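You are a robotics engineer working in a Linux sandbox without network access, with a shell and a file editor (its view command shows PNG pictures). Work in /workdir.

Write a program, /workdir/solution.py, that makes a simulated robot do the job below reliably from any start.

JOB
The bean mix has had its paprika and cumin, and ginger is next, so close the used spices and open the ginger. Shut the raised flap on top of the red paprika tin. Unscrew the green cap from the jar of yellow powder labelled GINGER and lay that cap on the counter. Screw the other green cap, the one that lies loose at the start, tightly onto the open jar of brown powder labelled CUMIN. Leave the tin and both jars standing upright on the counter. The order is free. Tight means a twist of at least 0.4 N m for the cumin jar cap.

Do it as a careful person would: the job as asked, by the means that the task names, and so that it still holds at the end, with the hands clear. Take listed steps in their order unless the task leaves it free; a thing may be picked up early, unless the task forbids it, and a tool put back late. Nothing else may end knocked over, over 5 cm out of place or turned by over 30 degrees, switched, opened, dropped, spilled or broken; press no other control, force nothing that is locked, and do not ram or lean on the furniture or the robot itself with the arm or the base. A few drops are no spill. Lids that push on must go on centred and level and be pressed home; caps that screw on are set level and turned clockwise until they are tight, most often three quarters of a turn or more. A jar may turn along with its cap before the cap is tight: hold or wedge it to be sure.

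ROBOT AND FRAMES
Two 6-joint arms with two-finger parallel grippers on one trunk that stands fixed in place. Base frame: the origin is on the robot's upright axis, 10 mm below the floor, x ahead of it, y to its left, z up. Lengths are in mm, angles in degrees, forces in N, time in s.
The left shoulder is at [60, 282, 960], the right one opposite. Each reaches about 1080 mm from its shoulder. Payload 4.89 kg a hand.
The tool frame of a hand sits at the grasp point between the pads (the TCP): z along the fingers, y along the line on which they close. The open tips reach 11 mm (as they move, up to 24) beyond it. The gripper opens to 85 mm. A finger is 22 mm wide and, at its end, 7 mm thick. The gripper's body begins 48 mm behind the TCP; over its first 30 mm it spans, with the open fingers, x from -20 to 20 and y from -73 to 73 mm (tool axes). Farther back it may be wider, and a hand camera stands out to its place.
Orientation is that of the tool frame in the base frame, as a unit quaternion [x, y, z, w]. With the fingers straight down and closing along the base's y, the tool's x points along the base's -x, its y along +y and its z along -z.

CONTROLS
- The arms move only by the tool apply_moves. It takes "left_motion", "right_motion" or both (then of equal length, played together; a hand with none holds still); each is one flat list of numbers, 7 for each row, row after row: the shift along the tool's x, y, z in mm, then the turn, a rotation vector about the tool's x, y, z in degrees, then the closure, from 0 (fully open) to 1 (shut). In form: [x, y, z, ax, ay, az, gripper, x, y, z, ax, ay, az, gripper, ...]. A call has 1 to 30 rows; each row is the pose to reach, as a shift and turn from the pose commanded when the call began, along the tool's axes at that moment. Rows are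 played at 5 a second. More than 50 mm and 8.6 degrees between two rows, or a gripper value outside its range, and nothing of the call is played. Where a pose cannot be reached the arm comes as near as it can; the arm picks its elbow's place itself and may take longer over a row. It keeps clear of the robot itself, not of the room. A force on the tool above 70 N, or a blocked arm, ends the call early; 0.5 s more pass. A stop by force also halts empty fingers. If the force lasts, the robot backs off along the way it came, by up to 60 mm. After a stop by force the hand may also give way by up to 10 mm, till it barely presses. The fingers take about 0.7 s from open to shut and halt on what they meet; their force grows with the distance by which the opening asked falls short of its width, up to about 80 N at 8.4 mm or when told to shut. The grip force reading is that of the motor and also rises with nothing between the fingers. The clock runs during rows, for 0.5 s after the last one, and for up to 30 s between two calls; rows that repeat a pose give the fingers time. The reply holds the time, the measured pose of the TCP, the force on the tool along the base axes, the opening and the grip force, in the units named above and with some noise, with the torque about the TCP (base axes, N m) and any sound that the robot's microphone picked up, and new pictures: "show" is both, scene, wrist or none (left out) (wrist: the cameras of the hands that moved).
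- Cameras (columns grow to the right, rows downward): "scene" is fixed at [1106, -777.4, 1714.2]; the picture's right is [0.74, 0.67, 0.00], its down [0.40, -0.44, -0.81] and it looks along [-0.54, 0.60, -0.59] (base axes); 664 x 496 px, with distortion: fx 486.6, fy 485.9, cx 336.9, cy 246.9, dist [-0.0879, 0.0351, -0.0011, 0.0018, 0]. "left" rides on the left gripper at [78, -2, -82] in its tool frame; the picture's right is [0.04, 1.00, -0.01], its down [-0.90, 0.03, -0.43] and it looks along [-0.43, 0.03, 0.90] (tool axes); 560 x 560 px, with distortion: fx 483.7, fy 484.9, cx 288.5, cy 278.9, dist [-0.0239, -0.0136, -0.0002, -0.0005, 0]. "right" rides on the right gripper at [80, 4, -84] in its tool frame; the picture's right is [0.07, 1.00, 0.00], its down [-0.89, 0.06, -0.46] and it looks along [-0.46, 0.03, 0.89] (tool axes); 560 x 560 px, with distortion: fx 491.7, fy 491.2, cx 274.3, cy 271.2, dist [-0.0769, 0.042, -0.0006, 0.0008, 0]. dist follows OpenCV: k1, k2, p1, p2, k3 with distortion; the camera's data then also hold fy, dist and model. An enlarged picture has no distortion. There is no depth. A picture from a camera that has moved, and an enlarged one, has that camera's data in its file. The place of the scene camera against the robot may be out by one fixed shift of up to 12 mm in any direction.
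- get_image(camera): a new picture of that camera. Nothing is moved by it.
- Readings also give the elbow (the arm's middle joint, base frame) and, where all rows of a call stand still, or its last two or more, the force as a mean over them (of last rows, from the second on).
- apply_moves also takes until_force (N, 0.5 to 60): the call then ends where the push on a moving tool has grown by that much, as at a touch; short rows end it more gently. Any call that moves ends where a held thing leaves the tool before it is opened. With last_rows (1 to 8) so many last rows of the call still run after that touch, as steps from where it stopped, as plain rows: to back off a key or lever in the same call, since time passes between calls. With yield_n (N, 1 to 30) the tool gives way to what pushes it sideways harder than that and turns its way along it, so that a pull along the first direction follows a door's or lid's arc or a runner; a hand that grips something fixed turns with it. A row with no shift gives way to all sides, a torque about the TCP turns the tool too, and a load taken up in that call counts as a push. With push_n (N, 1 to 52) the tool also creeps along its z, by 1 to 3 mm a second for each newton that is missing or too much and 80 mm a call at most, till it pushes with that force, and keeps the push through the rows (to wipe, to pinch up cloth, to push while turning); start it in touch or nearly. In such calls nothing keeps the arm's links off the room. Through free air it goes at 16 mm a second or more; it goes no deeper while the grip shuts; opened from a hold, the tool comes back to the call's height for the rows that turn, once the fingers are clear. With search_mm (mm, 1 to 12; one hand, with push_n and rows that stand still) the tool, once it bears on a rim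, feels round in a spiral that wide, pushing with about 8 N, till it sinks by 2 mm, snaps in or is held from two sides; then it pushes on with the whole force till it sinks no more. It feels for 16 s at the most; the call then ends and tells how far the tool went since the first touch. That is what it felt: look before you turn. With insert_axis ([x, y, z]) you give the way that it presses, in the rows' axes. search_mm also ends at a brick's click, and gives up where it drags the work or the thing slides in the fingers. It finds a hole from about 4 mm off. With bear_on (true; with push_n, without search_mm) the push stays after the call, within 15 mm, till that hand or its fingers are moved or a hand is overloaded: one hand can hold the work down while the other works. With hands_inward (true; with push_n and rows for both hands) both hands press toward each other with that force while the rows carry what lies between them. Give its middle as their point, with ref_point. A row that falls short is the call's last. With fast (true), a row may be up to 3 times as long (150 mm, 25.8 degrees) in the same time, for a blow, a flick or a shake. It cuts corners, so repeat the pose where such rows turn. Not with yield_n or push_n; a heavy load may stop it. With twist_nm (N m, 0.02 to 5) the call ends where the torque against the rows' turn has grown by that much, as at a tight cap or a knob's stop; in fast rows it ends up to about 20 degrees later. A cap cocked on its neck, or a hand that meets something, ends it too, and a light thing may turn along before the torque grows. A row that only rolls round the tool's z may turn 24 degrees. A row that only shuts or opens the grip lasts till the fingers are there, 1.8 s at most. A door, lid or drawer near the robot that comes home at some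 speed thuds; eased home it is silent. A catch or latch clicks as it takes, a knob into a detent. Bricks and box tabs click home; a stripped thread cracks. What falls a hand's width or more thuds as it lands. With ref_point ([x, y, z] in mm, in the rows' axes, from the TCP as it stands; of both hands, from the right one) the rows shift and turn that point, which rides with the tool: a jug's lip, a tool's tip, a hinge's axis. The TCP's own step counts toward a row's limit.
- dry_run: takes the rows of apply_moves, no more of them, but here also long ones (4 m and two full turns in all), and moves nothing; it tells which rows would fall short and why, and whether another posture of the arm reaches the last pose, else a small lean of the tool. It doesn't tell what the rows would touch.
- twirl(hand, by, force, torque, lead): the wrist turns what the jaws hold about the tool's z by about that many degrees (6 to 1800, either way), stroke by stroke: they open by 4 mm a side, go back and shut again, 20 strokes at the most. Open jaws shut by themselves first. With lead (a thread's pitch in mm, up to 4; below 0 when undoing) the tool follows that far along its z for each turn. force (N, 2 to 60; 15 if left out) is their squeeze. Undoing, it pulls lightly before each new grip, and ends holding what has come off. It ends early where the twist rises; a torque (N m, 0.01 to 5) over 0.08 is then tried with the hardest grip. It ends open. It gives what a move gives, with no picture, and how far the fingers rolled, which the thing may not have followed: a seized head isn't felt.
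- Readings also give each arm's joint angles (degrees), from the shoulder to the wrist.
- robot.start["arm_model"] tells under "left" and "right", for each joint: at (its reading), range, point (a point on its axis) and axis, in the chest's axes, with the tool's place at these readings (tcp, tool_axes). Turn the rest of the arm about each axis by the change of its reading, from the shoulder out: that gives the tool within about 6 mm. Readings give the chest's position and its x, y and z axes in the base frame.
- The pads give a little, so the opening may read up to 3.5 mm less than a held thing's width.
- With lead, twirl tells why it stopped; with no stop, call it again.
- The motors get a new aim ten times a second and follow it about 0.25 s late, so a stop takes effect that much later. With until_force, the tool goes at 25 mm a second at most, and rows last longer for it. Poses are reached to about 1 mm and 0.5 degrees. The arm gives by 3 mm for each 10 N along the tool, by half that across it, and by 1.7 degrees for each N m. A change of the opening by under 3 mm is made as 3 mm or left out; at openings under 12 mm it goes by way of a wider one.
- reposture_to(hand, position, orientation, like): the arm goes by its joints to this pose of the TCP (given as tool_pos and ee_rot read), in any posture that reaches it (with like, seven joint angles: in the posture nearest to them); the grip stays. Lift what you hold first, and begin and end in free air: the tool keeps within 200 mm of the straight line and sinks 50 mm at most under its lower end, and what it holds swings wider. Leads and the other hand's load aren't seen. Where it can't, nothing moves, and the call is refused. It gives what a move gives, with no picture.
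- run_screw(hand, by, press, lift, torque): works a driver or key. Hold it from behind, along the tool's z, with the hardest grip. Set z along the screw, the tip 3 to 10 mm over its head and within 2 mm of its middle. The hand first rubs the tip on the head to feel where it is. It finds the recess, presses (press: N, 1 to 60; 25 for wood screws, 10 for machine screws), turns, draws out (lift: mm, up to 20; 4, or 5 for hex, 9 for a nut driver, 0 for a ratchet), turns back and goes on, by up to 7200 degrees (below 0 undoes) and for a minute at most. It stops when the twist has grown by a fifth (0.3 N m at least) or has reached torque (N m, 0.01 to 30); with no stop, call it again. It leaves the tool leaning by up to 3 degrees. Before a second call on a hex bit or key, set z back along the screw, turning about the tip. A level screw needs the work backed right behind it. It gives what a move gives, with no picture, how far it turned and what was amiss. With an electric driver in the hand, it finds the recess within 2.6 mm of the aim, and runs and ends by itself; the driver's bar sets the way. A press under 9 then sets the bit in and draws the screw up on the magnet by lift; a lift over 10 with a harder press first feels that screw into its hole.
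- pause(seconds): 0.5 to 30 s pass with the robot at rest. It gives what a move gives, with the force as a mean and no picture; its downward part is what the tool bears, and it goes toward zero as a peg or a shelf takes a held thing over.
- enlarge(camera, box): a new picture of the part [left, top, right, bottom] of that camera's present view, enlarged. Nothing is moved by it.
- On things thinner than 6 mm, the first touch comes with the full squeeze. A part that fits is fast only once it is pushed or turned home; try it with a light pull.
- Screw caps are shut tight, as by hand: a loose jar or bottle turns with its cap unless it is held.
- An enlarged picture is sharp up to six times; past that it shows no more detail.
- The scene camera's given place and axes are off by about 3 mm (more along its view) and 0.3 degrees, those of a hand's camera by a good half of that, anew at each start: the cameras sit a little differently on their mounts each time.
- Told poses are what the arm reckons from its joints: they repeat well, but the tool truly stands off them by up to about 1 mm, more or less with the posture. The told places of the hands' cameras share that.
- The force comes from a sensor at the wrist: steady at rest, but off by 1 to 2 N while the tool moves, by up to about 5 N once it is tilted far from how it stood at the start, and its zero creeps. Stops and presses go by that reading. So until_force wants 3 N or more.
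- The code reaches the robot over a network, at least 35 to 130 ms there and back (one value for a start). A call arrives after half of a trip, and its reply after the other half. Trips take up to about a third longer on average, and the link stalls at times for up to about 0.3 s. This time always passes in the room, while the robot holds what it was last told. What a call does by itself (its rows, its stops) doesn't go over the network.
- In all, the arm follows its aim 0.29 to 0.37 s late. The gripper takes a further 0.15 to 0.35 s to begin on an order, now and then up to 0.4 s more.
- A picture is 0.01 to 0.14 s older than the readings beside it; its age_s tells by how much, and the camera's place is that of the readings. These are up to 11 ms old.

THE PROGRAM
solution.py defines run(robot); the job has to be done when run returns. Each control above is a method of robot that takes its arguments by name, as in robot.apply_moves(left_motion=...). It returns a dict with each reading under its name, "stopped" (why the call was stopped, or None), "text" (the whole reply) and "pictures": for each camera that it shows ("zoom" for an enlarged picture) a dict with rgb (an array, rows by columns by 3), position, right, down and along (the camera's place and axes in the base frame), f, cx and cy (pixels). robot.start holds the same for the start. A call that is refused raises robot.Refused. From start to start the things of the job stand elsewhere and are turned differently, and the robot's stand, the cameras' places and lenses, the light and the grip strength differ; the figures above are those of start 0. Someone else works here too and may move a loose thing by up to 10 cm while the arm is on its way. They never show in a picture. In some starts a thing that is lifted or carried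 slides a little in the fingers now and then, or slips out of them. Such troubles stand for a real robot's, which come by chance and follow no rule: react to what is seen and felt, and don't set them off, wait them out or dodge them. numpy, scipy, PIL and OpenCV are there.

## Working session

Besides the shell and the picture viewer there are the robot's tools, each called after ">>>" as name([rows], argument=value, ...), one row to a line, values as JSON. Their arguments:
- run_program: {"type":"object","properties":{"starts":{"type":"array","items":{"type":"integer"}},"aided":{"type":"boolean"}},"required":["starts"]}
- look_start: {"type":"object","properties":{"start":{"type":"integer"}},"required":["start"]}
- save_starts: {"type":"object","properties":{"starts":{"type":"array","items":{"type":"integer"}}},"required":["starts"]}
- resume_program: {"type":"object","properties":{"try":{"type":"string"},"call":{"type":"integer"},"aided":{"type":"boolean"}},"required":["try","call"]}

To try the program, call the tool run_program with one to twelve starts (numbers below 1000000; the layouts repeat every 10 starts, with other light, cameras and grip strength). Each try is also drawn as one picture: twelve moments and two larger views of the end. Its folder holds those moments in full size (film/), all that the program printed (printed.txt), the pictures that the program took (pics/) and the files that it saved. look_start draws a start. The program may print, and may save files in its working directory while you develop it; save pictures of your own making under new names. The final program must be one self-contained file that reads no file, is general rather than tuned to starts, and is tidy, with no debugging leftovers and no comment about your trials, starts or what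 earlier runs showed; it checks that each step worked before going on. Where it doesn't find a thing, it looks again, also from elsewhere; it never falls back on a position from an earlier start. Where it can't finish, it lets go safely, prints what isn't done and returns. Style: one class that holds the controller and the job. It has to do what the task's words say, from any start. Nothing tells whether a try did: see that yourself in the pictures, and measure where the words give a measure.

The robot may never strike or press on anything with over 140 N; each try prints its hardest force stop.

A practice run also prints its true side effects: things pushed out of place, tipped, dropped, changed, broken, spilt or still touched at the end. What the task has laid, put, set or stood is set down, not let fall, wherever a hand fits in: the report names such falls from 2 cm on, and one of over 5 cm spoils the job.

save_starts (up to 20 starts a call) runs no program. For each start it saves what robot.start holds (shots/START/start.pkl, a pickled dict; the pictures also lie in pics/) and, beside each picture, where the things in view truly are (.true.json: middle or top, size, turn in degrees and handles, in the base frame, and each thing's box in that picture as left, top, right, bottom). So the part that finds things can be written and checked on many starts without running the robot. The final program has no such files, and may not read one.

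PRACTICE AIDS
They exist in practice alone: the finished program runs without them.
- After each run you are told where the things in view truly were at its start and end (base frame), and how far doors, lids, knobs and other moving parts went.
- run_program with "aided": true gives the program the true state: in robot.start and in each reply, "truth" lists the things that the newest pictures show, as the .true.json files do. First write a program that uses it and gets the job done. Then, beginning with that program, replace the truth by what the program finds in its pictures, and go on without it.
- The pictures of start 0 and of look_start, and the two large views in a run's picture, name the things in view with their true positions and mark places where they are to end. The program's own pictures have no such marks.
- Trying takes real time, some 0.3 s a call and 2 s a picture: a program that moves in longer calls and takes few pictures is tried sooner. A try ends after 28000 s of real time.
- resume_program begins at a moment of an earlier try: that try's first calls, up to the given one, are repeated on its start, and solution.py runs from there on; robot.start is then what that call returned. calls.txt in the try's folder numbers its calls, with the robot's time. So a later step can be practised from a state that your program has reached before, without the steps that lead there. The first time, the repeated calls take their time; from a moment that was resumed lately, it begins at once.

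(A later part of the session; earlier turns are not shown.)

View /workdir/dev/m0.png

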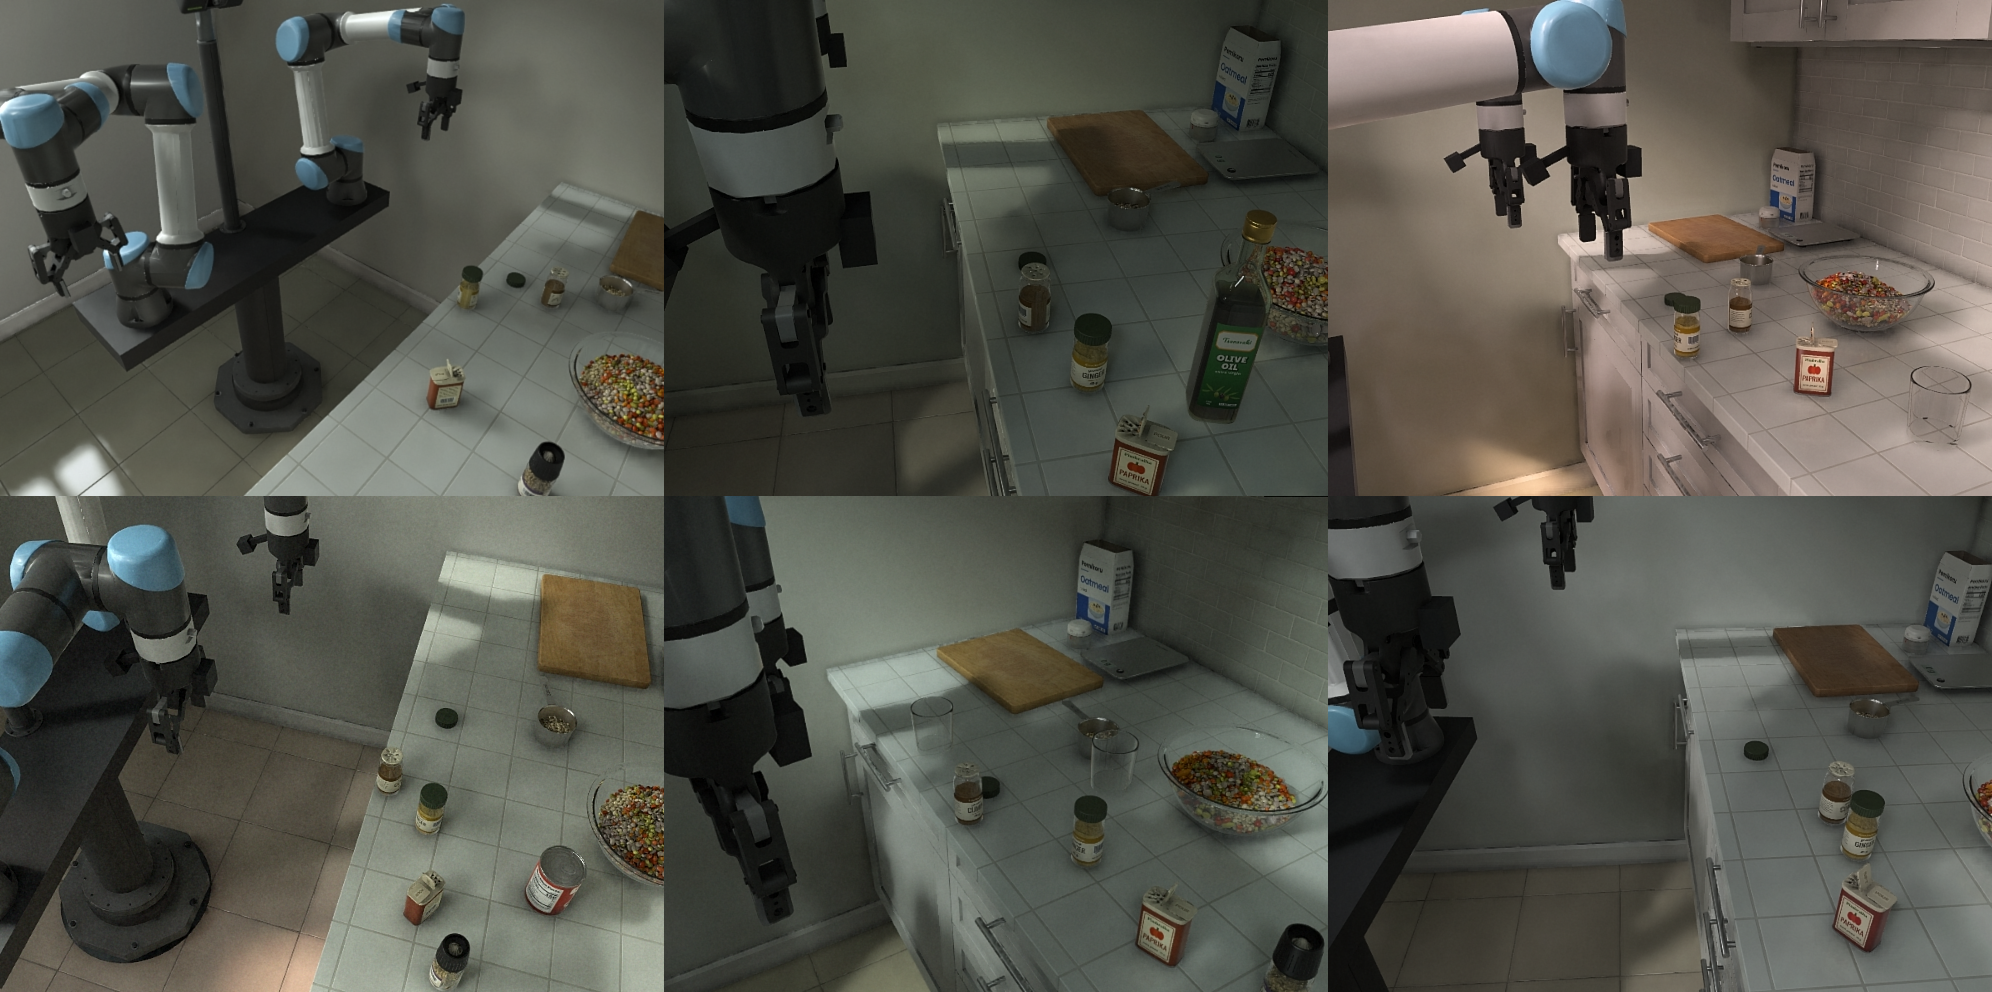

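View /workdir/dev/m1.png

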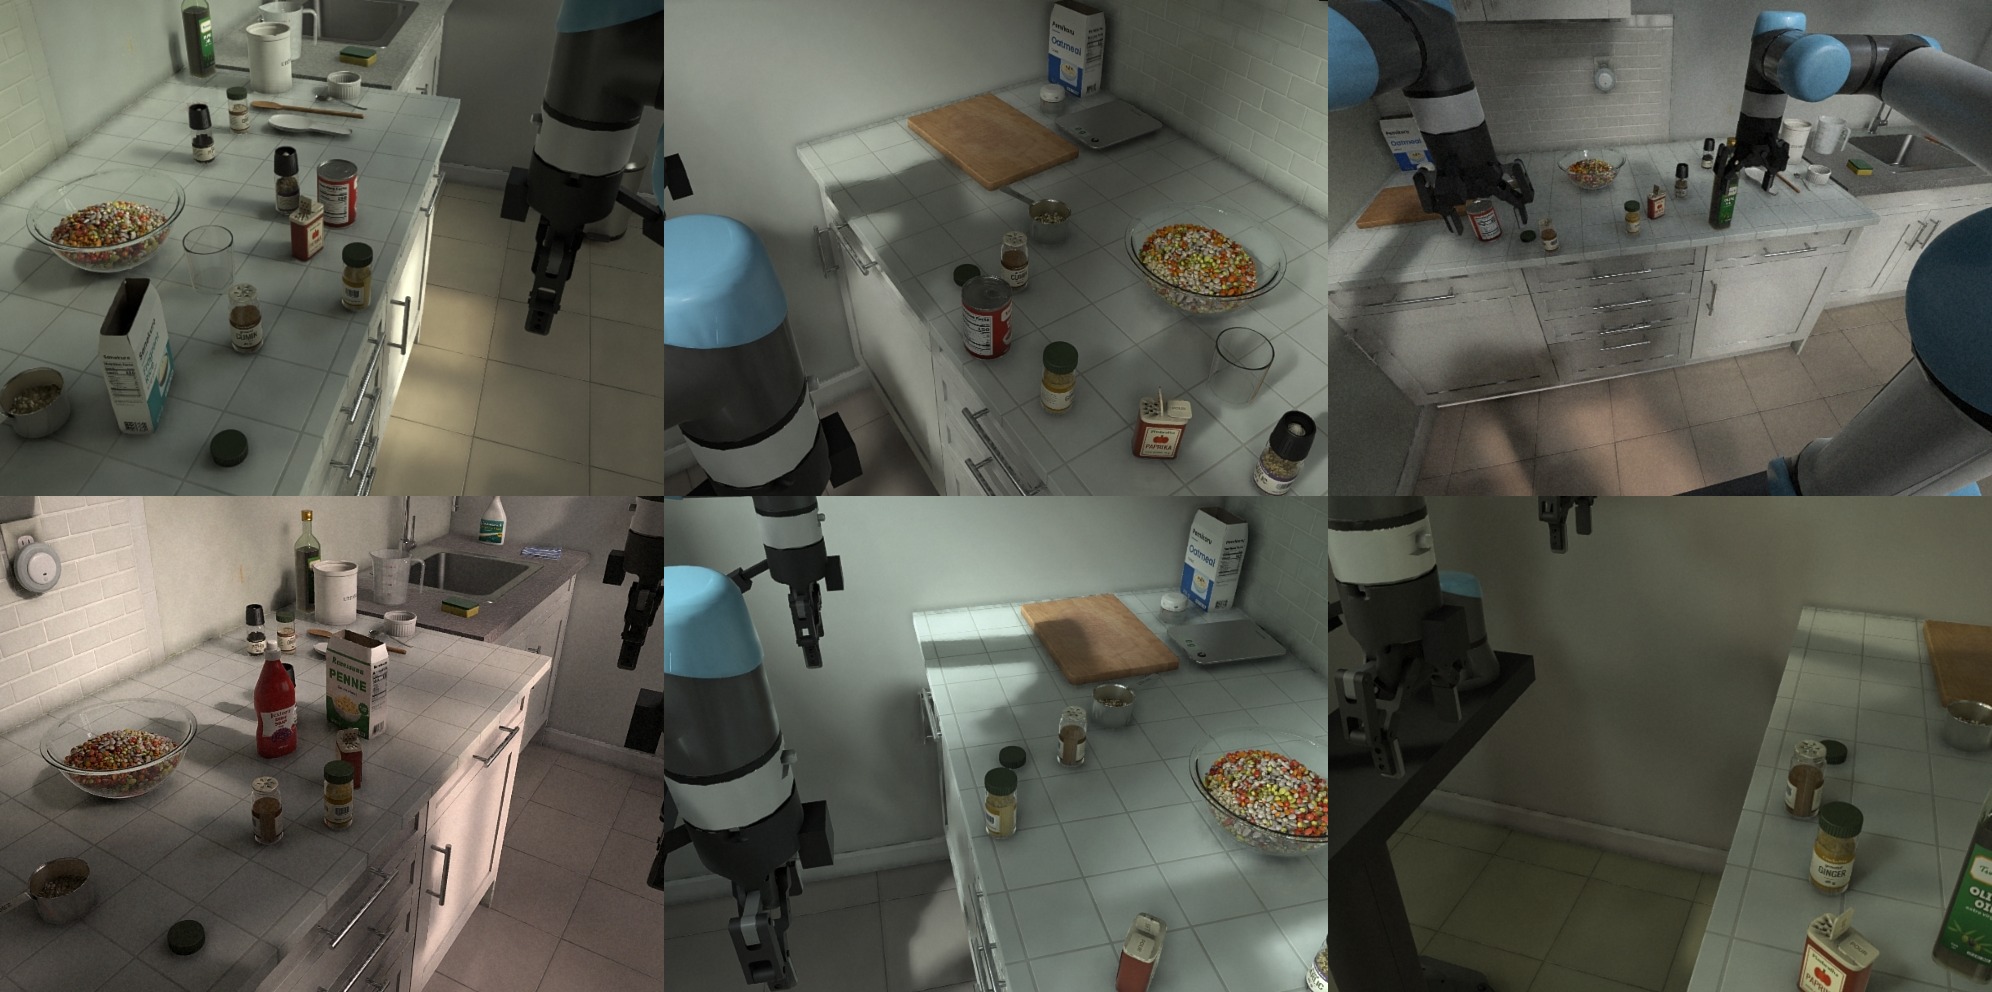

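```bash
cd /workdir; python3 -c "
import json,pickle
for i in range(20):
    t=json.load(open(f'shots/{i}/pics/000_scene.true.json'))
    d=pickle.load(open(f'shots/{i}/start.pkl','rb'))
    print(i,d['left_tool_pos'],d['right_tool_pos'],d['pictures']['scene']['position'],d['pictures']['scene']['along'],d['chest position'])
    for x in t['things']: print('   ',{k:v for k,v in x.items() if k not in ('box','moves','tilt')})
"
```

```text
0 [482.1, 285.5, 1215.1] [387.8, -605.0, 1210.7] [1106.  -777.4 1714.2] [-0.5422  0.5983 -0.5899] [-0.1, -0.1, 960.0]
    {'name': 'paprika tin sift flap', 'centre': [861.0, -205.0, 1010.0], 'handles': [[859.0, -207.0, 1023.0]], 'axis': [0.77, -0.64, 0.0], 'pivot': [863.0, -203.0, 996.0], 'now': 101.7, 'shut_open': [0.0, 105.0]}
    {'name': 'ginger jar', 'centre': [749.0, 74.0, 960.0], 'size': [46.0, 46.0, 101.0], 'yaw': -167.0, 'foot_top_z': [909.0, 1010.0]}
    {'name': 'cumin jar', 'centre': [902.0, 216.0, 960.0], 'size': [46.0, 46.0, 101.0], 'yaw': 154.0, 'foot_top_z': [909.0, 1010.0]}
    {'name': 'ginger jar cap', 'centre': [749.0, 74.0, 1006.0], 'size': [46.0, 46.0, 16.0], 'yaw': -167.0, 'foot_top_z': [998.0, 1013.0]}
    {'name': 'cumin jar cap', 'centre': [802.0, 234.0, 917.0], 'size': [46.0, 46.0, 16.0], 'yaw': -89.0, 'foot_top_z': [909.0, 925.0]}
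1 [528.9, 186.7, 1172.5] [551.9, -330.7, 1212.4] [ 620.1 -687.  1532.9] [ 0.1616  0.803  -0.5736] [-0.2, -0.1, 959.8]
    {'name': 'paprika tin sift flap', 'centre': [857.0, -268.0, 996.0], 'handles': [[857.0, -268.0, 1009.0]], 'axis': [0.59, 0.81, 0.0], 'pivot': [857.0, -268.0, 981.0], 'now': 91.6, 'shut_open': [0.0, 105.0]}
    {'name': 'ginger jar', 'centre': [852.0, -110.0, 945.0], 'size': [46.0, 46.0, 101.0], 'yaw': 2.0, 'foot_top_z': [894.0, 995.0]}
    {'name': 'cumin jar', 'centre': [809.0, 20.0, 945.0], 'size': [46.0, 46.0, 101.0], 'yaw': -175.0, 'foot_top_z': [894.0, 995.0]}
    {'name': 'paprika tin pour flap', 'centre': [875.0, -281.0, 981.0], 'handles': [[886.0, -289.0, 981.0]], 'axis': [-0.59, -0.81, 0.0], 'pivot': [863.0, -272.0, 981.0], 'now': -0.0, 'shut_open': [0.0, 105.0]}
    {'name': 'cumin jar cap', 'centre': [842.0, 165.0, 902.0], 'size': [46.0, 46.0, 16.0], 'yaw': -92.0, 'foot_top_z': [894.0, 910.0]}
    {'name': 'paprika tin', 'centre': [860.0, -270.0, 937.0], 'size': [59.0, 37.0, 85.0], 'yaw': -36.0, 'foot_top_z': [894.0, 979.0]}
    {'name': 'ginger jar cap', 'centre': [852.0, -110.0, 991.0], 'size': [46.0, 46.0, 16.0], 'yaw': 2.0, 'foot_top_z': [983.0, 998.0]}
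2 [464.7, 94.8, 1154.2] [501.4, -249.4, 1191.8] [  221.6 -1000.   1434.7] [ 0.4444  0.8471 -0.2914] [-0.0, 0.1, 959.9]
    {'name': 'paprika tin sift flap', 'centre': [840.0, -279.0, 1004.0], 'handles': [[839.0, -278.0, 1017.0]], 'axis': [0.63, 0.78, 0.0], 'pivot': [841.0, -280.0, 989.0], 'now': 83.8, 'shut_open': [0.0, 105.0]}
    {'name': 'ginger jar', 'centre': [727.0, -74.0, 953.0], 'size': [46.0, 46.0, 101.0], 'yaw': -94.0, 'foot_top_z': [903.0, 1004.0]}
    {'name': 'cumin jar', 'centre': [869.0, -30.0, 953.0], 'size': [46.0, 46.0, 101.0], 'yaw': 59.0, 'foot_top_z': [903.0, 1004.0]}
    {'name': 'ginger jar cap', 'centre': [727.0, -74.0, 999.0], 'size': [46.0, 46.0, 16.0], 'yaw': -94.0, 'foot_top_z': [991.0, 1007.0]}
    {'name': 'paprika tin pour flap', 'centre': [859.0, -294.0, 990.0], 'handles': [[869.0, -302.0, 989.0]], 'axis': [-0.63, -0.78, 0.0], 'pivot': [847.0, -285.0, 989.0], 'now': -0.0, 'shut_open': [0.0, 105.0]}
    {'name': 'paprika tin', 'centre': [844.0, -282.0, 945.0], 'size': [59.0, 37.0, 85.0], 'yaw': -39.0, 'foot_top_z': [903.0, 988.0]}
    {'name': 'cumin jar cap', 'centre': [823.0, 152.0, 911.0], 'size': [46.0, 46.0, 16.0], 'yaw': -94.0, 'foot_top_z': [903.0, 918.0]}
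3 [532.9, 175.3, 1145.2] [501.5, -250.2, 1229.1] [ 841.4 -799.9 1920.6] [-0.1508  0.6298 -0.762 ] [-0.0, 0.2, 960.0]
    {'name': 'paprika tin sift flap', 'centre': [881.0, -290.0, 996.0], 'handles': [[880.0, -292.0, 1009.0]], 'axis': [0.83, -0.56, 0.0], 'pivot': [882.0, -288.0, 981.0], 'now': 98.6, 'shut_open': [0.0, 105.0]}
    {'name': 'ginger jar', 'centre': [867.0, -121.0, 945.0], 'size': [46.0, 46.0, 101.0], 'yaw': -48.0, 'foot_top_z': [895.0, 995.0]}
    {'name': 'cumin jar', 'centre': [781.0, -52.0, 945.0], 'size': [46.0, 46.0, 101.0], 'yaw': 74.0, 'foot_top_z': [895.0, 995.0]}
    {'name': 'cumin jar cap', 'centre': [870.0, 149.0, 903.0], 'size': [46.0, 46.0, 16.0], 'yaw': -93.0, 'foot_top_z': [895.0, 910.0]}
    {'name': 'paprika tin pour flap', 'centre': [870.0, -307.0, 981.0], 'handles': [[862.0, -318.0, 981.0]], 'axis': [-0.83, 0.56, 0.0], 'pivot': [878.0, -295.0, 981.0], 'now': -0.0, 'shut_open': [0.0, 105.0]}
4 [542.8, 140.6, 1156.1] [420.1, -221.4, 1255.5] [ 369.4 -602.  1571. ] [ 0.4984  0.674  -0.5452] [0.0, -0.2, 960.3]
    {'name': 'paprika tin sift flap', 'centre': [857.0, -271.0, 1010.0], 'handles': [[858.0, -273.0, 1023.0]], 'axis': [0.98, 0.21, 0.0], 'pivot': [856.0, -267.0, 996.0], 'now': 102.5, 'shut_open': [0.0, 105.0]}
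    {'name': 'ginger jar', 'centre': [897.0, -87.0, 960.0], 'size': [46.0, 46.0, 101.0], 'yaw': -91.0, 'foot_top_z': [909.0, 1010.0]}
    {'name': 'cumin jar', 'centre': [807.0, 99.0, 960.0], 'size': [46.0, 46.0, 101.0], 'yaw': 4.0, 'foot_top_z': [909.0, 1010.0]}
    {'name': 'cumin jar cap', 'centre': [875.0, 147.0, 917.0], 'size': [46.0, 46.0, 16.0], 'yaw': -97.0, 'foot_top_z': [909.0, 925.0]}
    {'name': 'tumbler', 'centre': [874.0, 320.0, 955.0], 'size': [80.0, 78.0, 92.0], 'yaw': 106.0, 'foot_top_z': [909.0, 1001.0]}
    {'name': 'ginger jar cap', 'centre': [897.0, -87.0, 1006.0], 'size': [46.0, 46.0, 16.0], 'yaw': -91.0, 'foot_top_z': [998.0, 1013.0]}
5 [490.4, 272.3, 1247.9] [436.7, -186.1, 1244.6] [ 697.4 -639.  1532.4] [-0.0415  0.8345 -0.5495] [0.1, 0.1, 960.2]
    {'name': 'paprika tin sift flap', 'centre': [920.0, -138.0, 1002.0], 'handles': [[916.0, -134.0, 1014.0]], 'axis': [0.72, 0.7, 0.0], 'pivot': [923.0, -141.0, 988.0], 'now': 70.0, 'shut_open': [0.0, 105.0]}
    {'name': 'ginger jar', 'centre': [960.0, 11.0, 951.0], 'size': [46.0, 46.0, 101.0], 'yaw': 11.0, 'foot_top_z': [901.0, 1002.0]}
    {'name': 'cumin jar', 'centre': [939.0, 92.0, 951.0], 'size': [46.0, 46.0, 101.0], 'yaw': 49.0, 'foot_top_z': [901.0, 1002.0]}
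6 [524.3, 198.7, 1179.2] [375.4, -612.7, 1230.8] [ 541.   715.1 1583.1] [ 0.3012 -0.7575 -0.5791] [0.2, 0.1, 960.0]
    {'name': 'paprika tin sift flap', 'centre': [924.0, -123.0, 994.0], 'handles': [[924.0, -124.0, 1007.0]], 'axis': [0.97, -0.24, 0.0], 'pivot': [924.0, -121.0, 979.0], 'now': 96.3, 'shut_open': [0.0, 105.0]}
    {'name': 'ginger jar', 'centre': [796.0, -29.0, 943.0], 'size': [46.0, 46.0, 101.0], 'yaw': 79.0, 'foot_top_z': [893.0, 993.0]}
    {'name': 'cumin jar', 'centre': [914.0, 119.0, 943.0], 'size': [46.0, 46.0, 101.0], 'yaw': -148.0, 'foot_top_z': [893.0, 993.0]}
    {'name': 'ginger jar cap', 'centre': [796.0, -29.0, 989.0], 'size': [46.0, 46.0, 16.0], 'yaw': 79.0, 'foot_top_z': [981.0, 997.0]}
    {'name': 'cumin jar cap', 'centre': [845.0, 298.0, 901.0], 'size': [46.0, 46.0, 16.0], 'yaw': -86.0, 'foot_top_z': [893.0, 908.0]}
7 [459.0, 118.3, 1178.6] [486.4, -278.1, 1156.4] [ 491.7 -551.1 1640.8] [ 0.4109  0.6595 -0.6295] [0.0, 0.1, 960.0]
    {'name': 'paprika tin sift flap', 'centre': [926.0, -239.0, 998.0], 'handles': [[924.0, -238.0, 1011.0]], 'axis': [0.6, 0.8, 0.0], 'pivot': [928.0, -241.0, 984.0], 'now': 78.2, 'shut_open': [0.0, 105.0]}
    {'name': 'ginger jar', 'centre': [865.0, -110.0, 948.0], 'size': [46.0, 46.0, 101.0], 'yaw': 31.0, 'foot_top_z': [897.0, 998.0]}
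    {'name': 'cumin jar', 'centre': [954.0, 136.0, 948.0], 'size': [46.0, 46.0, 101.0], 'yaw': -7.0, 'foot_top_z': [897.0, 998.0]}
    {'name': 'ginger jar cap', 'centre': [865.0, -110.0, 994.0], 'size': [46.0, 46.0, 16.0], 'yaw': 31.0, 'foot_top_z': [986.0, 1001.0]}
8 [454.3, 135.6, 1231.7] [553.5, -339.6, 1189.2] [   7.2  -19.7 1510.7] [ 0.7634 -0.161  -0.6255] [0.2, -0.1, 960.3]
    {'name': 'paprika tin sift flap', 'centre': [919.0, -234.0, 998.0], 'handles': [[920.0, -236.0, 1011.0]], 'axis': [0.9, 0.44, 0.0], 'pivot': [918.0, -232.0, 983.0], 'now': 99.4, 'shut_open': [0.0, 105.0]}
    {'name': 'ginger jar', 'centre': [843.0, -142.0, 947.0], 'size': [46.0, 46.0, 101.0], 'yaw': -40.0, 'foot_top_z': [896.0, 997.0]}
    {'name': 'cumin jar', 'centre': [805.0, 111.0, 947.0], 'size': [46.0, 46.0, 101.0], 'yaw': -154.0, 'foot_top_z': [896.0, 997.0]}
    {'name': 'lid', 'centre': [821.0, -427.0, 1178.0], 'size': [33.0, 33.0, 20.0], 'yaw': -80.0, 'foot_top_z': [1168.0, 1188.0]}
    {'name': 'olive oil bottle', 'centre': [821.0, -427.0, 1040.0], 'size': [62.0, 62.0, 288.0], 'yaw': -80.0, 'foot_top_z': [896.0, 1184.0]}
    {'name': 'ginger jar cap', 'centre': [843.0, -142.0, 993.0], 'size': [46.0, 46.0, 16.0], 'yaw': -40.0, 'foot_top_z': [985.0, 1000.0]}
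    {'name': 'paprika tin pour flap', 'centre': [928.0, -253.0, 983.0], 'handles': [[934.0, -265.0, 983.0]], 'axis': [-0.9, -0.44, 0.0], 'pivot': [921.0, -239.0, 983.0], 'now': -0.0, 'shut_open': [0.0, 105.0]}
9 [381.3, 73.5, 1210.4] [462.6, -316.7, 1224.1] [ 434.6  542.3 1534.7] [ 0.4232 -0.746  -0.5142] [0.0, 0.1, 960.0]
    {'name': 'paprika tin sift flap', 'centre': [857.0, -269.0, 1002.0], 'handles': [[854.0, -266.0, 1015.0]], 'axis': [0.75, 0.66, 0.0], 'pivot': [860.0, -272.0, 988.0], 'now': 72.3, 'shut_open': [0.0, 105.0]}
    {'name': 'ginger jar', 'centre': [821.0, -165.0, 952.0], 'size': [46.0, 46.0, 101.0], 'yaw': 124.0, 'foot_top_z': [901.0, 1002.0]}
    {'name': 'cumin jar', 'centre': [899.0, -78.0, 952.0], 'size': [46.0, 46.0, 101.0], 'yaw': 36.0, 'foot_top_z': [901.0, 1002.0]}
    {'name': 'ginger jar cap', 'centre': [821.0, -165.0, 998.0], 'size': [46.0, 46.0, 16.0], 'yaw': 124.0, 'foot_top_z': [990.0, 1005.0]}
10 [511.2, 229.6, 1170.8] [501.9, -249.5, 1161.1] [ 610.1 -592.5 1597. ] [ 0.1539  0.7755 -0.6123] [-0.0, 0.1, 960.0]
    {'name': 'paprika tin sift flap', 'centre': [861.0, -205.0, 1010.0], 'handles': [[859.0, -207.0, 1023.0]], 'axis': [0.77, -0.64, 0.0], 'pivot': [863.0, -203.0, 996.0], 'now': 101.7, 'shut_open': [0.0, 105.0]}
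    {'name': 'ginger jar', 'centre': [749.0, 74.0, 960.0], 'size': [46.0, 46.0, 101.0], 'yaw': -167.0, 'foot_top_z': [909.0, 1010.0]}
    {'name': 'cumin jar', 'centre': [902.0, 216.0, 960.0], 'size': [46.0, 46.0, 101.0], 'yaw': 154.0, 'foot_top_z': [909.0, 1010.0]}
    {'name': 'ginger jar cap', 'centre': [749.0, 74.0, 1006.0], 'size': [46.0, 46.0, 16.0], 'yaw': -167.0, 'foot_top_z': [998.0, 1013.0]}
    {'name': 'cumin jar cap', 'centre': [802.0, 234.0, 917.0], 'size': [46.0, 46.0, 16.0], 'yaw': -89.0, 'foot_top_z': [909.0, 925.0]}
    {'name': 'paprika tin pour flap', 'centre': [848.0, -220.0, 996.0], 'handles': [[839.0, -230.0, 996.0]], 'axis': [-0.77, 0.64, 0.0], 'pivot': [857.0, -209.0, 996.0], 'now': -0.0, 'shut_open': [0.0, 105.0]}
    {'name': 'paprika tin', 'centre': [860.0, -206.0, 952.0], 'size': [59.0, 37.0, 85.0], 'yaw': -130.0, 'foot_top_z': [909.0, 994.0]}
11 [462.1, 109.8, 1217.6] [475.1, -297.3, 1149.3] [ 807.9 -706.2 1456.3] [-0.2382  0.8159 -0.5269] [-0.1, -0.0, 960.0]
    {'name': 'paprika tin sift flap', 'centre': [857.0, -268.0, 996.0], 'handles': [[858.0, -268.0, 1009.0]], 'axis': [0.59, 0.81, 0.0], 'pivot': [857.0, -268.0, 981.0], 'now': 91.6, 'shut_open': [0.0, 105.0]}
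    {'name': 'ginger jar', 'centre': [852.0, -110.0, 945.0], 'size': [46.0, 46.0, 101.0], 'yaw': 2.0, 'foot_top_z': [894.0, 995.0]}
    {'name': 'cumin jar', 'centre': [809.0, 21.0, 945.0], 'size': [46.0, 46.0, 101.0], 'yaw': -175.0, 'foot_top_z': [894.0, 995.0]}
    {'name': 'paprika tin pour flap', 'centre': [875.0, -281.0, 981.0], 'handles': [[886.0, -289.0, 981.0]], 'axis': [-0.59, -0.81, 0.0], 'pivot': [863.0, -272.0, 981.0], 'now': -0.0, 'shut_open': [0.0, 105.0]}
    {'name': 'paprika tin', 'centre': [860.0, -270.0, 937.0], 'size': [59.0, 37.0, 85.0], 'yaw': -36.0, 'foot_top_z': [894.0, 979.0]}
    {'name': 'ginger jar cap', 'centre': [852.0, -110.0, 991.0], 'size': [46.0, 46.0, 16.0], 'yaw': 2.0, 'foot_top_z': [983.0, 998.0]}
12 [373.4, 106.6, 1238.8] [487.2, -276.9, 1236.1] [ 187.4 -908.7 1695. ] [ 0.5094  0.705  -0.4934] [0.1, -0.1, 960.1]
    {'name': 'paprika tin sift flap', 'centre': [840.0, -279.0, 1004.0], 'handles': [[839.0, -278.0, 1017.0]], 'axis': [0.63, 0.78, 0.0], 'pivot': [841.0, -280.0, 989.0], 'now': 83.8, 'shut_open': [0.0, 105.0]}
    {'name': 'ginger jar', 'centre': [727.0, -74.0, 953.0], 'size': [46.0, 46.0, 101.0], 'yaw': -94.0, 'foot_top_z': [903.0, 1004.0]}
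    {'name': 'cumin jar', 'centre': [869.0, -30.0, 953.0], 'size': [46.0, 46.0, 101.0], 'yaw': 59.0, 'foot_top_z': [903.0, 1004.0]}
    {'name': 'ginger jar cap', 'centre': [727.0, -74.0, 999.0], 'size': [46.0, 46.0, 16.0], 'yaw': -94.0, 'foot_top_z': [991.0, 1007.0]}
    {'name': 'paprika tin pour flap', 'centre': [859.0, -294.0, 990.0], 'handles': [[869.0, -302.0, 989.0]], 'axis': [-0.63, -0.78, 0.0], 'pivot': [847.0, -285.0, 989.0], 'now': -0.0, 'shut_open': [0.0, 105.0]}
13 [457.8, 124.0, 1217.3] [450.0, -334.4, 1209.3] [ 746.6 -590.  1708.6] [-0.135  0.611 -0.78 ] [0.2, 0.0, 959.8]
    {'name': 'paprika tin sift flap', 'centre': [881.0, -290.0, 996.0], 'handles': [[880.0, -292.0, 1009.0]], 'axis': [0.83, -0.56, 0.0], 'pivot': [882.0, -288.0, 981.0], 'now': 98.6, 'shut_open': [0.0, 105.0]}
    {'name': 'ginger jar', 'centre': [867.0, -121.0, 945.0], 'size': [46.0, 46.0, 101.0], 'yaw': -48.0, 'foot_top_z': [895.0, 995.0]}
    {'name': 'cumin jar', 'centre': [781.0, -52.0, 945.0], 'size': [46.0, 46.0, 101.0], 'yaw': 74.0, 'foot_top_z': [895.0, 995.0]}
14 [452.5, 142.0, 1189.9] [354.7, -644.6, 1238.3] [ 235.1 -847.1 1721.2] [ 0.4544  0.7178 -0.5274] [0.1, -0.1, 960.1]
    {'name': 'paprika tin sift flap', 'centre': [857.0, -271.0, 1010.0], 'handles': [[858.0, -273.0, 1023.0]], 'axis': [0.98, 0.21, 0.0], 'pivot': [856.0, -267.0, 996.0], 'now': 102.5, 'shut_open': [0.0, 105.0]}
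    {'name': 'ginger jar', 'centre': [897.0, -87.0, 960.0], 'size': [46.0, 46.0, 101.0], 'yaw': -91.0, 'foot_top_z': [909.0, 1010.0]}
    {'name': 'cumin jar', 'centre': [807.0, 99.0, 960.0], 'size': [46.0, 46.0, 101.0], 'yaw': 4.0, 'foot_top_z': [909.0, 1010.0]}
15 [506.8, 240.0, 1229.6] [442.3, -169.6, 1243.2] [ 340.5 -552.9 1493.3] [ 0.5257  0.7305 -0.4359] [-0.1, 0.1, 959.9]
    {'name': 'paprika tin sift flap', 'centre': [920.0, -138.0, 1002.0], 'handles': [[916.0, -134.0, 1014.0]], 'axis': [0.72, 0.7, 0.0], 'pivot': [923.0, -141.0, 988.0], 'now': 70.0, 'shut_open': [0.0, 105.0]}
    {'name': 'ginger jar', 'centre': [960.0, 11.0, 951.0], 'size': [46.0, 46.0, 101.0], 'yaw': 11.0, 'foot_top_z': [901.0, 1002.0]}
    {'name': 'cumin jar', 'centre': [939.0, 92.0, 951.0], 'size': [46.0, 46.0, 101.0], 'yaw': 49.0, 'foot_top_z': [901.0, 1002.0]}
16 [553.0, 312.7, 1155.3] [504.3, -244.9, 1233.8] [ 733.5  683.2 1620.9] [-0.0177 -0.7402 -0.6721] [0.0, 0.2, 960.0]
    {'name': 'paprika tin sift flap', 'centre': [924.0, -123.0, 994.0], 'handles': [[924.0, -124.0, 1007.0]], 'axis': [0.97, -0.24, 0.0], 'pivot': [924.0, -121.0, 979.0], 'now': 96.3, 'shut_open': [0.0, 105.0]}
    {'name': 'ginger jar', 'centre': [796.0, -29.0, 943.0], 'size': [46.0, 46.0, 101.0], 'yaw': 79.0, 'foot_top_z': [893.0, 993.0]}
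    {'name': 'cumin jar', 'centre': [914.0, 119.0, 943.0], 'size': [46.0, 46.0, 101.0], 'yaw': -148.0, 'foot_top_z': [893.0, 993.0]}
    {'name': 'cumin jar cap', 'centre': [845.0, 298.0, 901.0], 'size': [46.0, 46.0, 16.0], 'yaw': -86.0, 'foot_top_z': [893.0, 908.0]}
    {'name': 'ginger jar cap', 'centre': [796.0, -29.0, 989.0], 'size': [46.0, 46.0, 16.0], 'yaw': 79.0, 'foot_top_z': [981.0, 997.0]}
17 [373.3, 108.1, 1247.5] [369.4, -636.0, 1181.2] [ 459.8 -813.2 1829.4] [ 0.3149  0.7105 -0.6294] [-0.1, 0.1, 959.9]
    {'name': 'paprika tin sift flap', 'centre': [926.0, -240.0, 998.0], 'handles': [[924.0, -238.0, 1011.0]], 'axis': [0.6, 0.8, 0.0], 'pivot': [928.0, -241.0, 984.0], 'now': 78.2, 'shut_open': [0.0, 105.0]}
    {'name': 'ginger jar', 'centre': [865.0, -110.0, 948.0], 'size': [46.0, 46.0, 101.0], 'yaw': 31.0, 'foot_top_z': [897.0, 998.0]}
    {'name': 'cumin jar', 'centre': [954.0, 136.0, 948.0], 'size': [46.0, 46.0, 101.0], 'yaw': -7.0, 'foot_top_z': [897.0, 998.0]}
18 [520.2, 205.8, 1172.8] [352.3, -643.2, 1237.0] [   5.2   11.3 1504.1] [ 0.7291  0.0903 -0.6784] [0.1, -0.1, 960.1]
    {'name': 'paprika tin sift flap', 'centre': [919.0, -235.0, 998.0], 'handles': [[920.0, -237.0, 1011.0]], 'axis': [0.9, 0.44, 0.0], 'pivot': [918.0, -233.0, 983.0], 'now': 99.4, 'shut_open': [0.0, 105.0]}
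    {'name': 'ginger jar', 'centre': [843.0, -143.0, 947.0], 'size': [46.0, 46.0, 101.0], 'yaw': -40.0, 'foot_top_z': [896.0, 997.0]}
    {'name': 'cumin jar', 'centre': [805.0, 111.0, 947.0], 'size': [46.0, 46.0, 101.0], 'yaw': -154.0, 'foot_top_z': [896.0, 997.0]}
    {'name': 'cumin jar cap', 'centre': [876.0, 185.0, 904.0], 'size': [46.0, 46.0, 16.0], 'yaw': -91.0, 'foot_top_z': [896.0, 912.0]}
19 [454.9, 132.3, 1221.3] [580.6, -424.9, 1147.2] [ 873.9 -629.5 1691.4] [-0.2506  0.6469 -0.7202] [0.0, -0.0, 959.9]
    {'name': 'paprika tin sift flap', 'centre': [857.0, -269.0, 1002.0], 'handles': [[854.0, -266.0, 1015.0]], 'axis': [0.75, 0.66, 0.0], 'pivot': [860.0, -272.0, 988.0], 'now': 72.3, 'shut_open': [0.0, 105.0]}
    {'name': 'ginger jar', 'centre': [821.0, -165.0, 952.0], 'size': [46.0, 46.0, 101.0], 'yaw': 125.0, 'foot_top_z': [901.0, 1002.0]}
    {'name': 'cumin jar', 'centre': [899.0, -78.0, 952.0], 'size': [46.0, 46.0, 101.0], 'yaw': 37.0, 'foot_top_z': [901.0, 1002.0]}
    {'name': 'paprika tin pour flap', 'centre': [875.0, -289.0, 988.0], 'handles': [[884.0, -299.0, 988.0]], 'axis': [-0.75, -0.66, 0.0], 'pivot': [865.0, -278.0, 988.0], 'now': -0.0, 'shut_open': [0.0, 105.0]}
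    {'name': 'paprika tin', 'centre': [862.0, -275.0, 944.0], 'size': [59.0, 37.0, 85.0], 'yaw': -48.0, 'foot_top_z': [901.0, 986.0]}
    {'name': 'ginger jar cap', 'centre': [821.0, -165.0, 998.0], 'size': [46.0, 46.0, 16.0], 'yaw': 125.0, 'foot_top_z': [990.0, 1005.0]}
    {'name': 'pasta box', 'centre': [945.0, -460.0, 996.0], 'size': [122.0, 56.0, 190.0], 'yaw': 165.0, 'foot_top_z': [901.0, 1091.0]}
```

View /workdir/dev/m2.png

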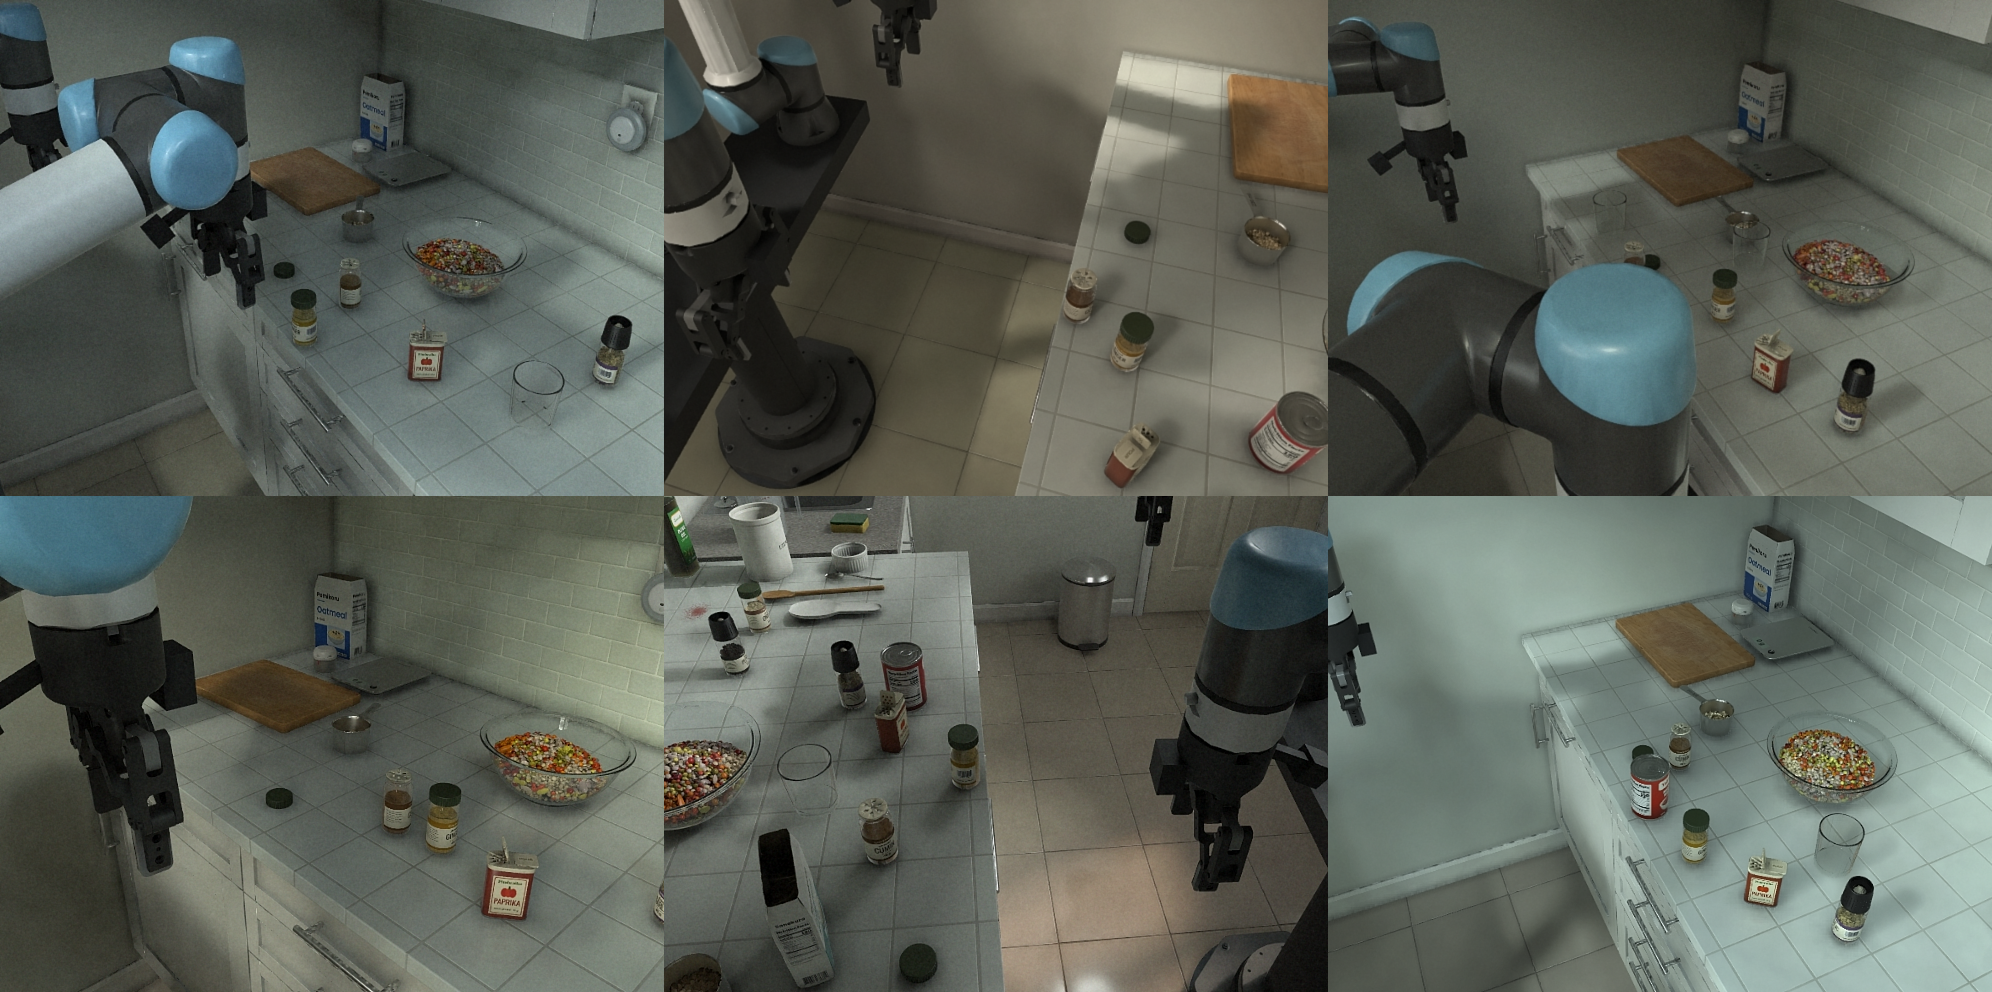

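```bash
cd /workdir; python3 -c "
import cv2,numpy as np
a=cv2.imread('shots/11/pics/000_scene.png')[220:496,420:600]
b=cv2.imread('shots/1/pics/000_scene.png')[220:496,330:540]
im=np.hstack([a,b]).astype(float)
im=np.clip(im*1.8,0,255).astype(np.uint8)
cv2.imwrite('dev/z.png',cv2.resize(im,None,fx=4,fy=4,interpolation=cv2.INTER_CUBIC))
"
```

```text
(no output)
```

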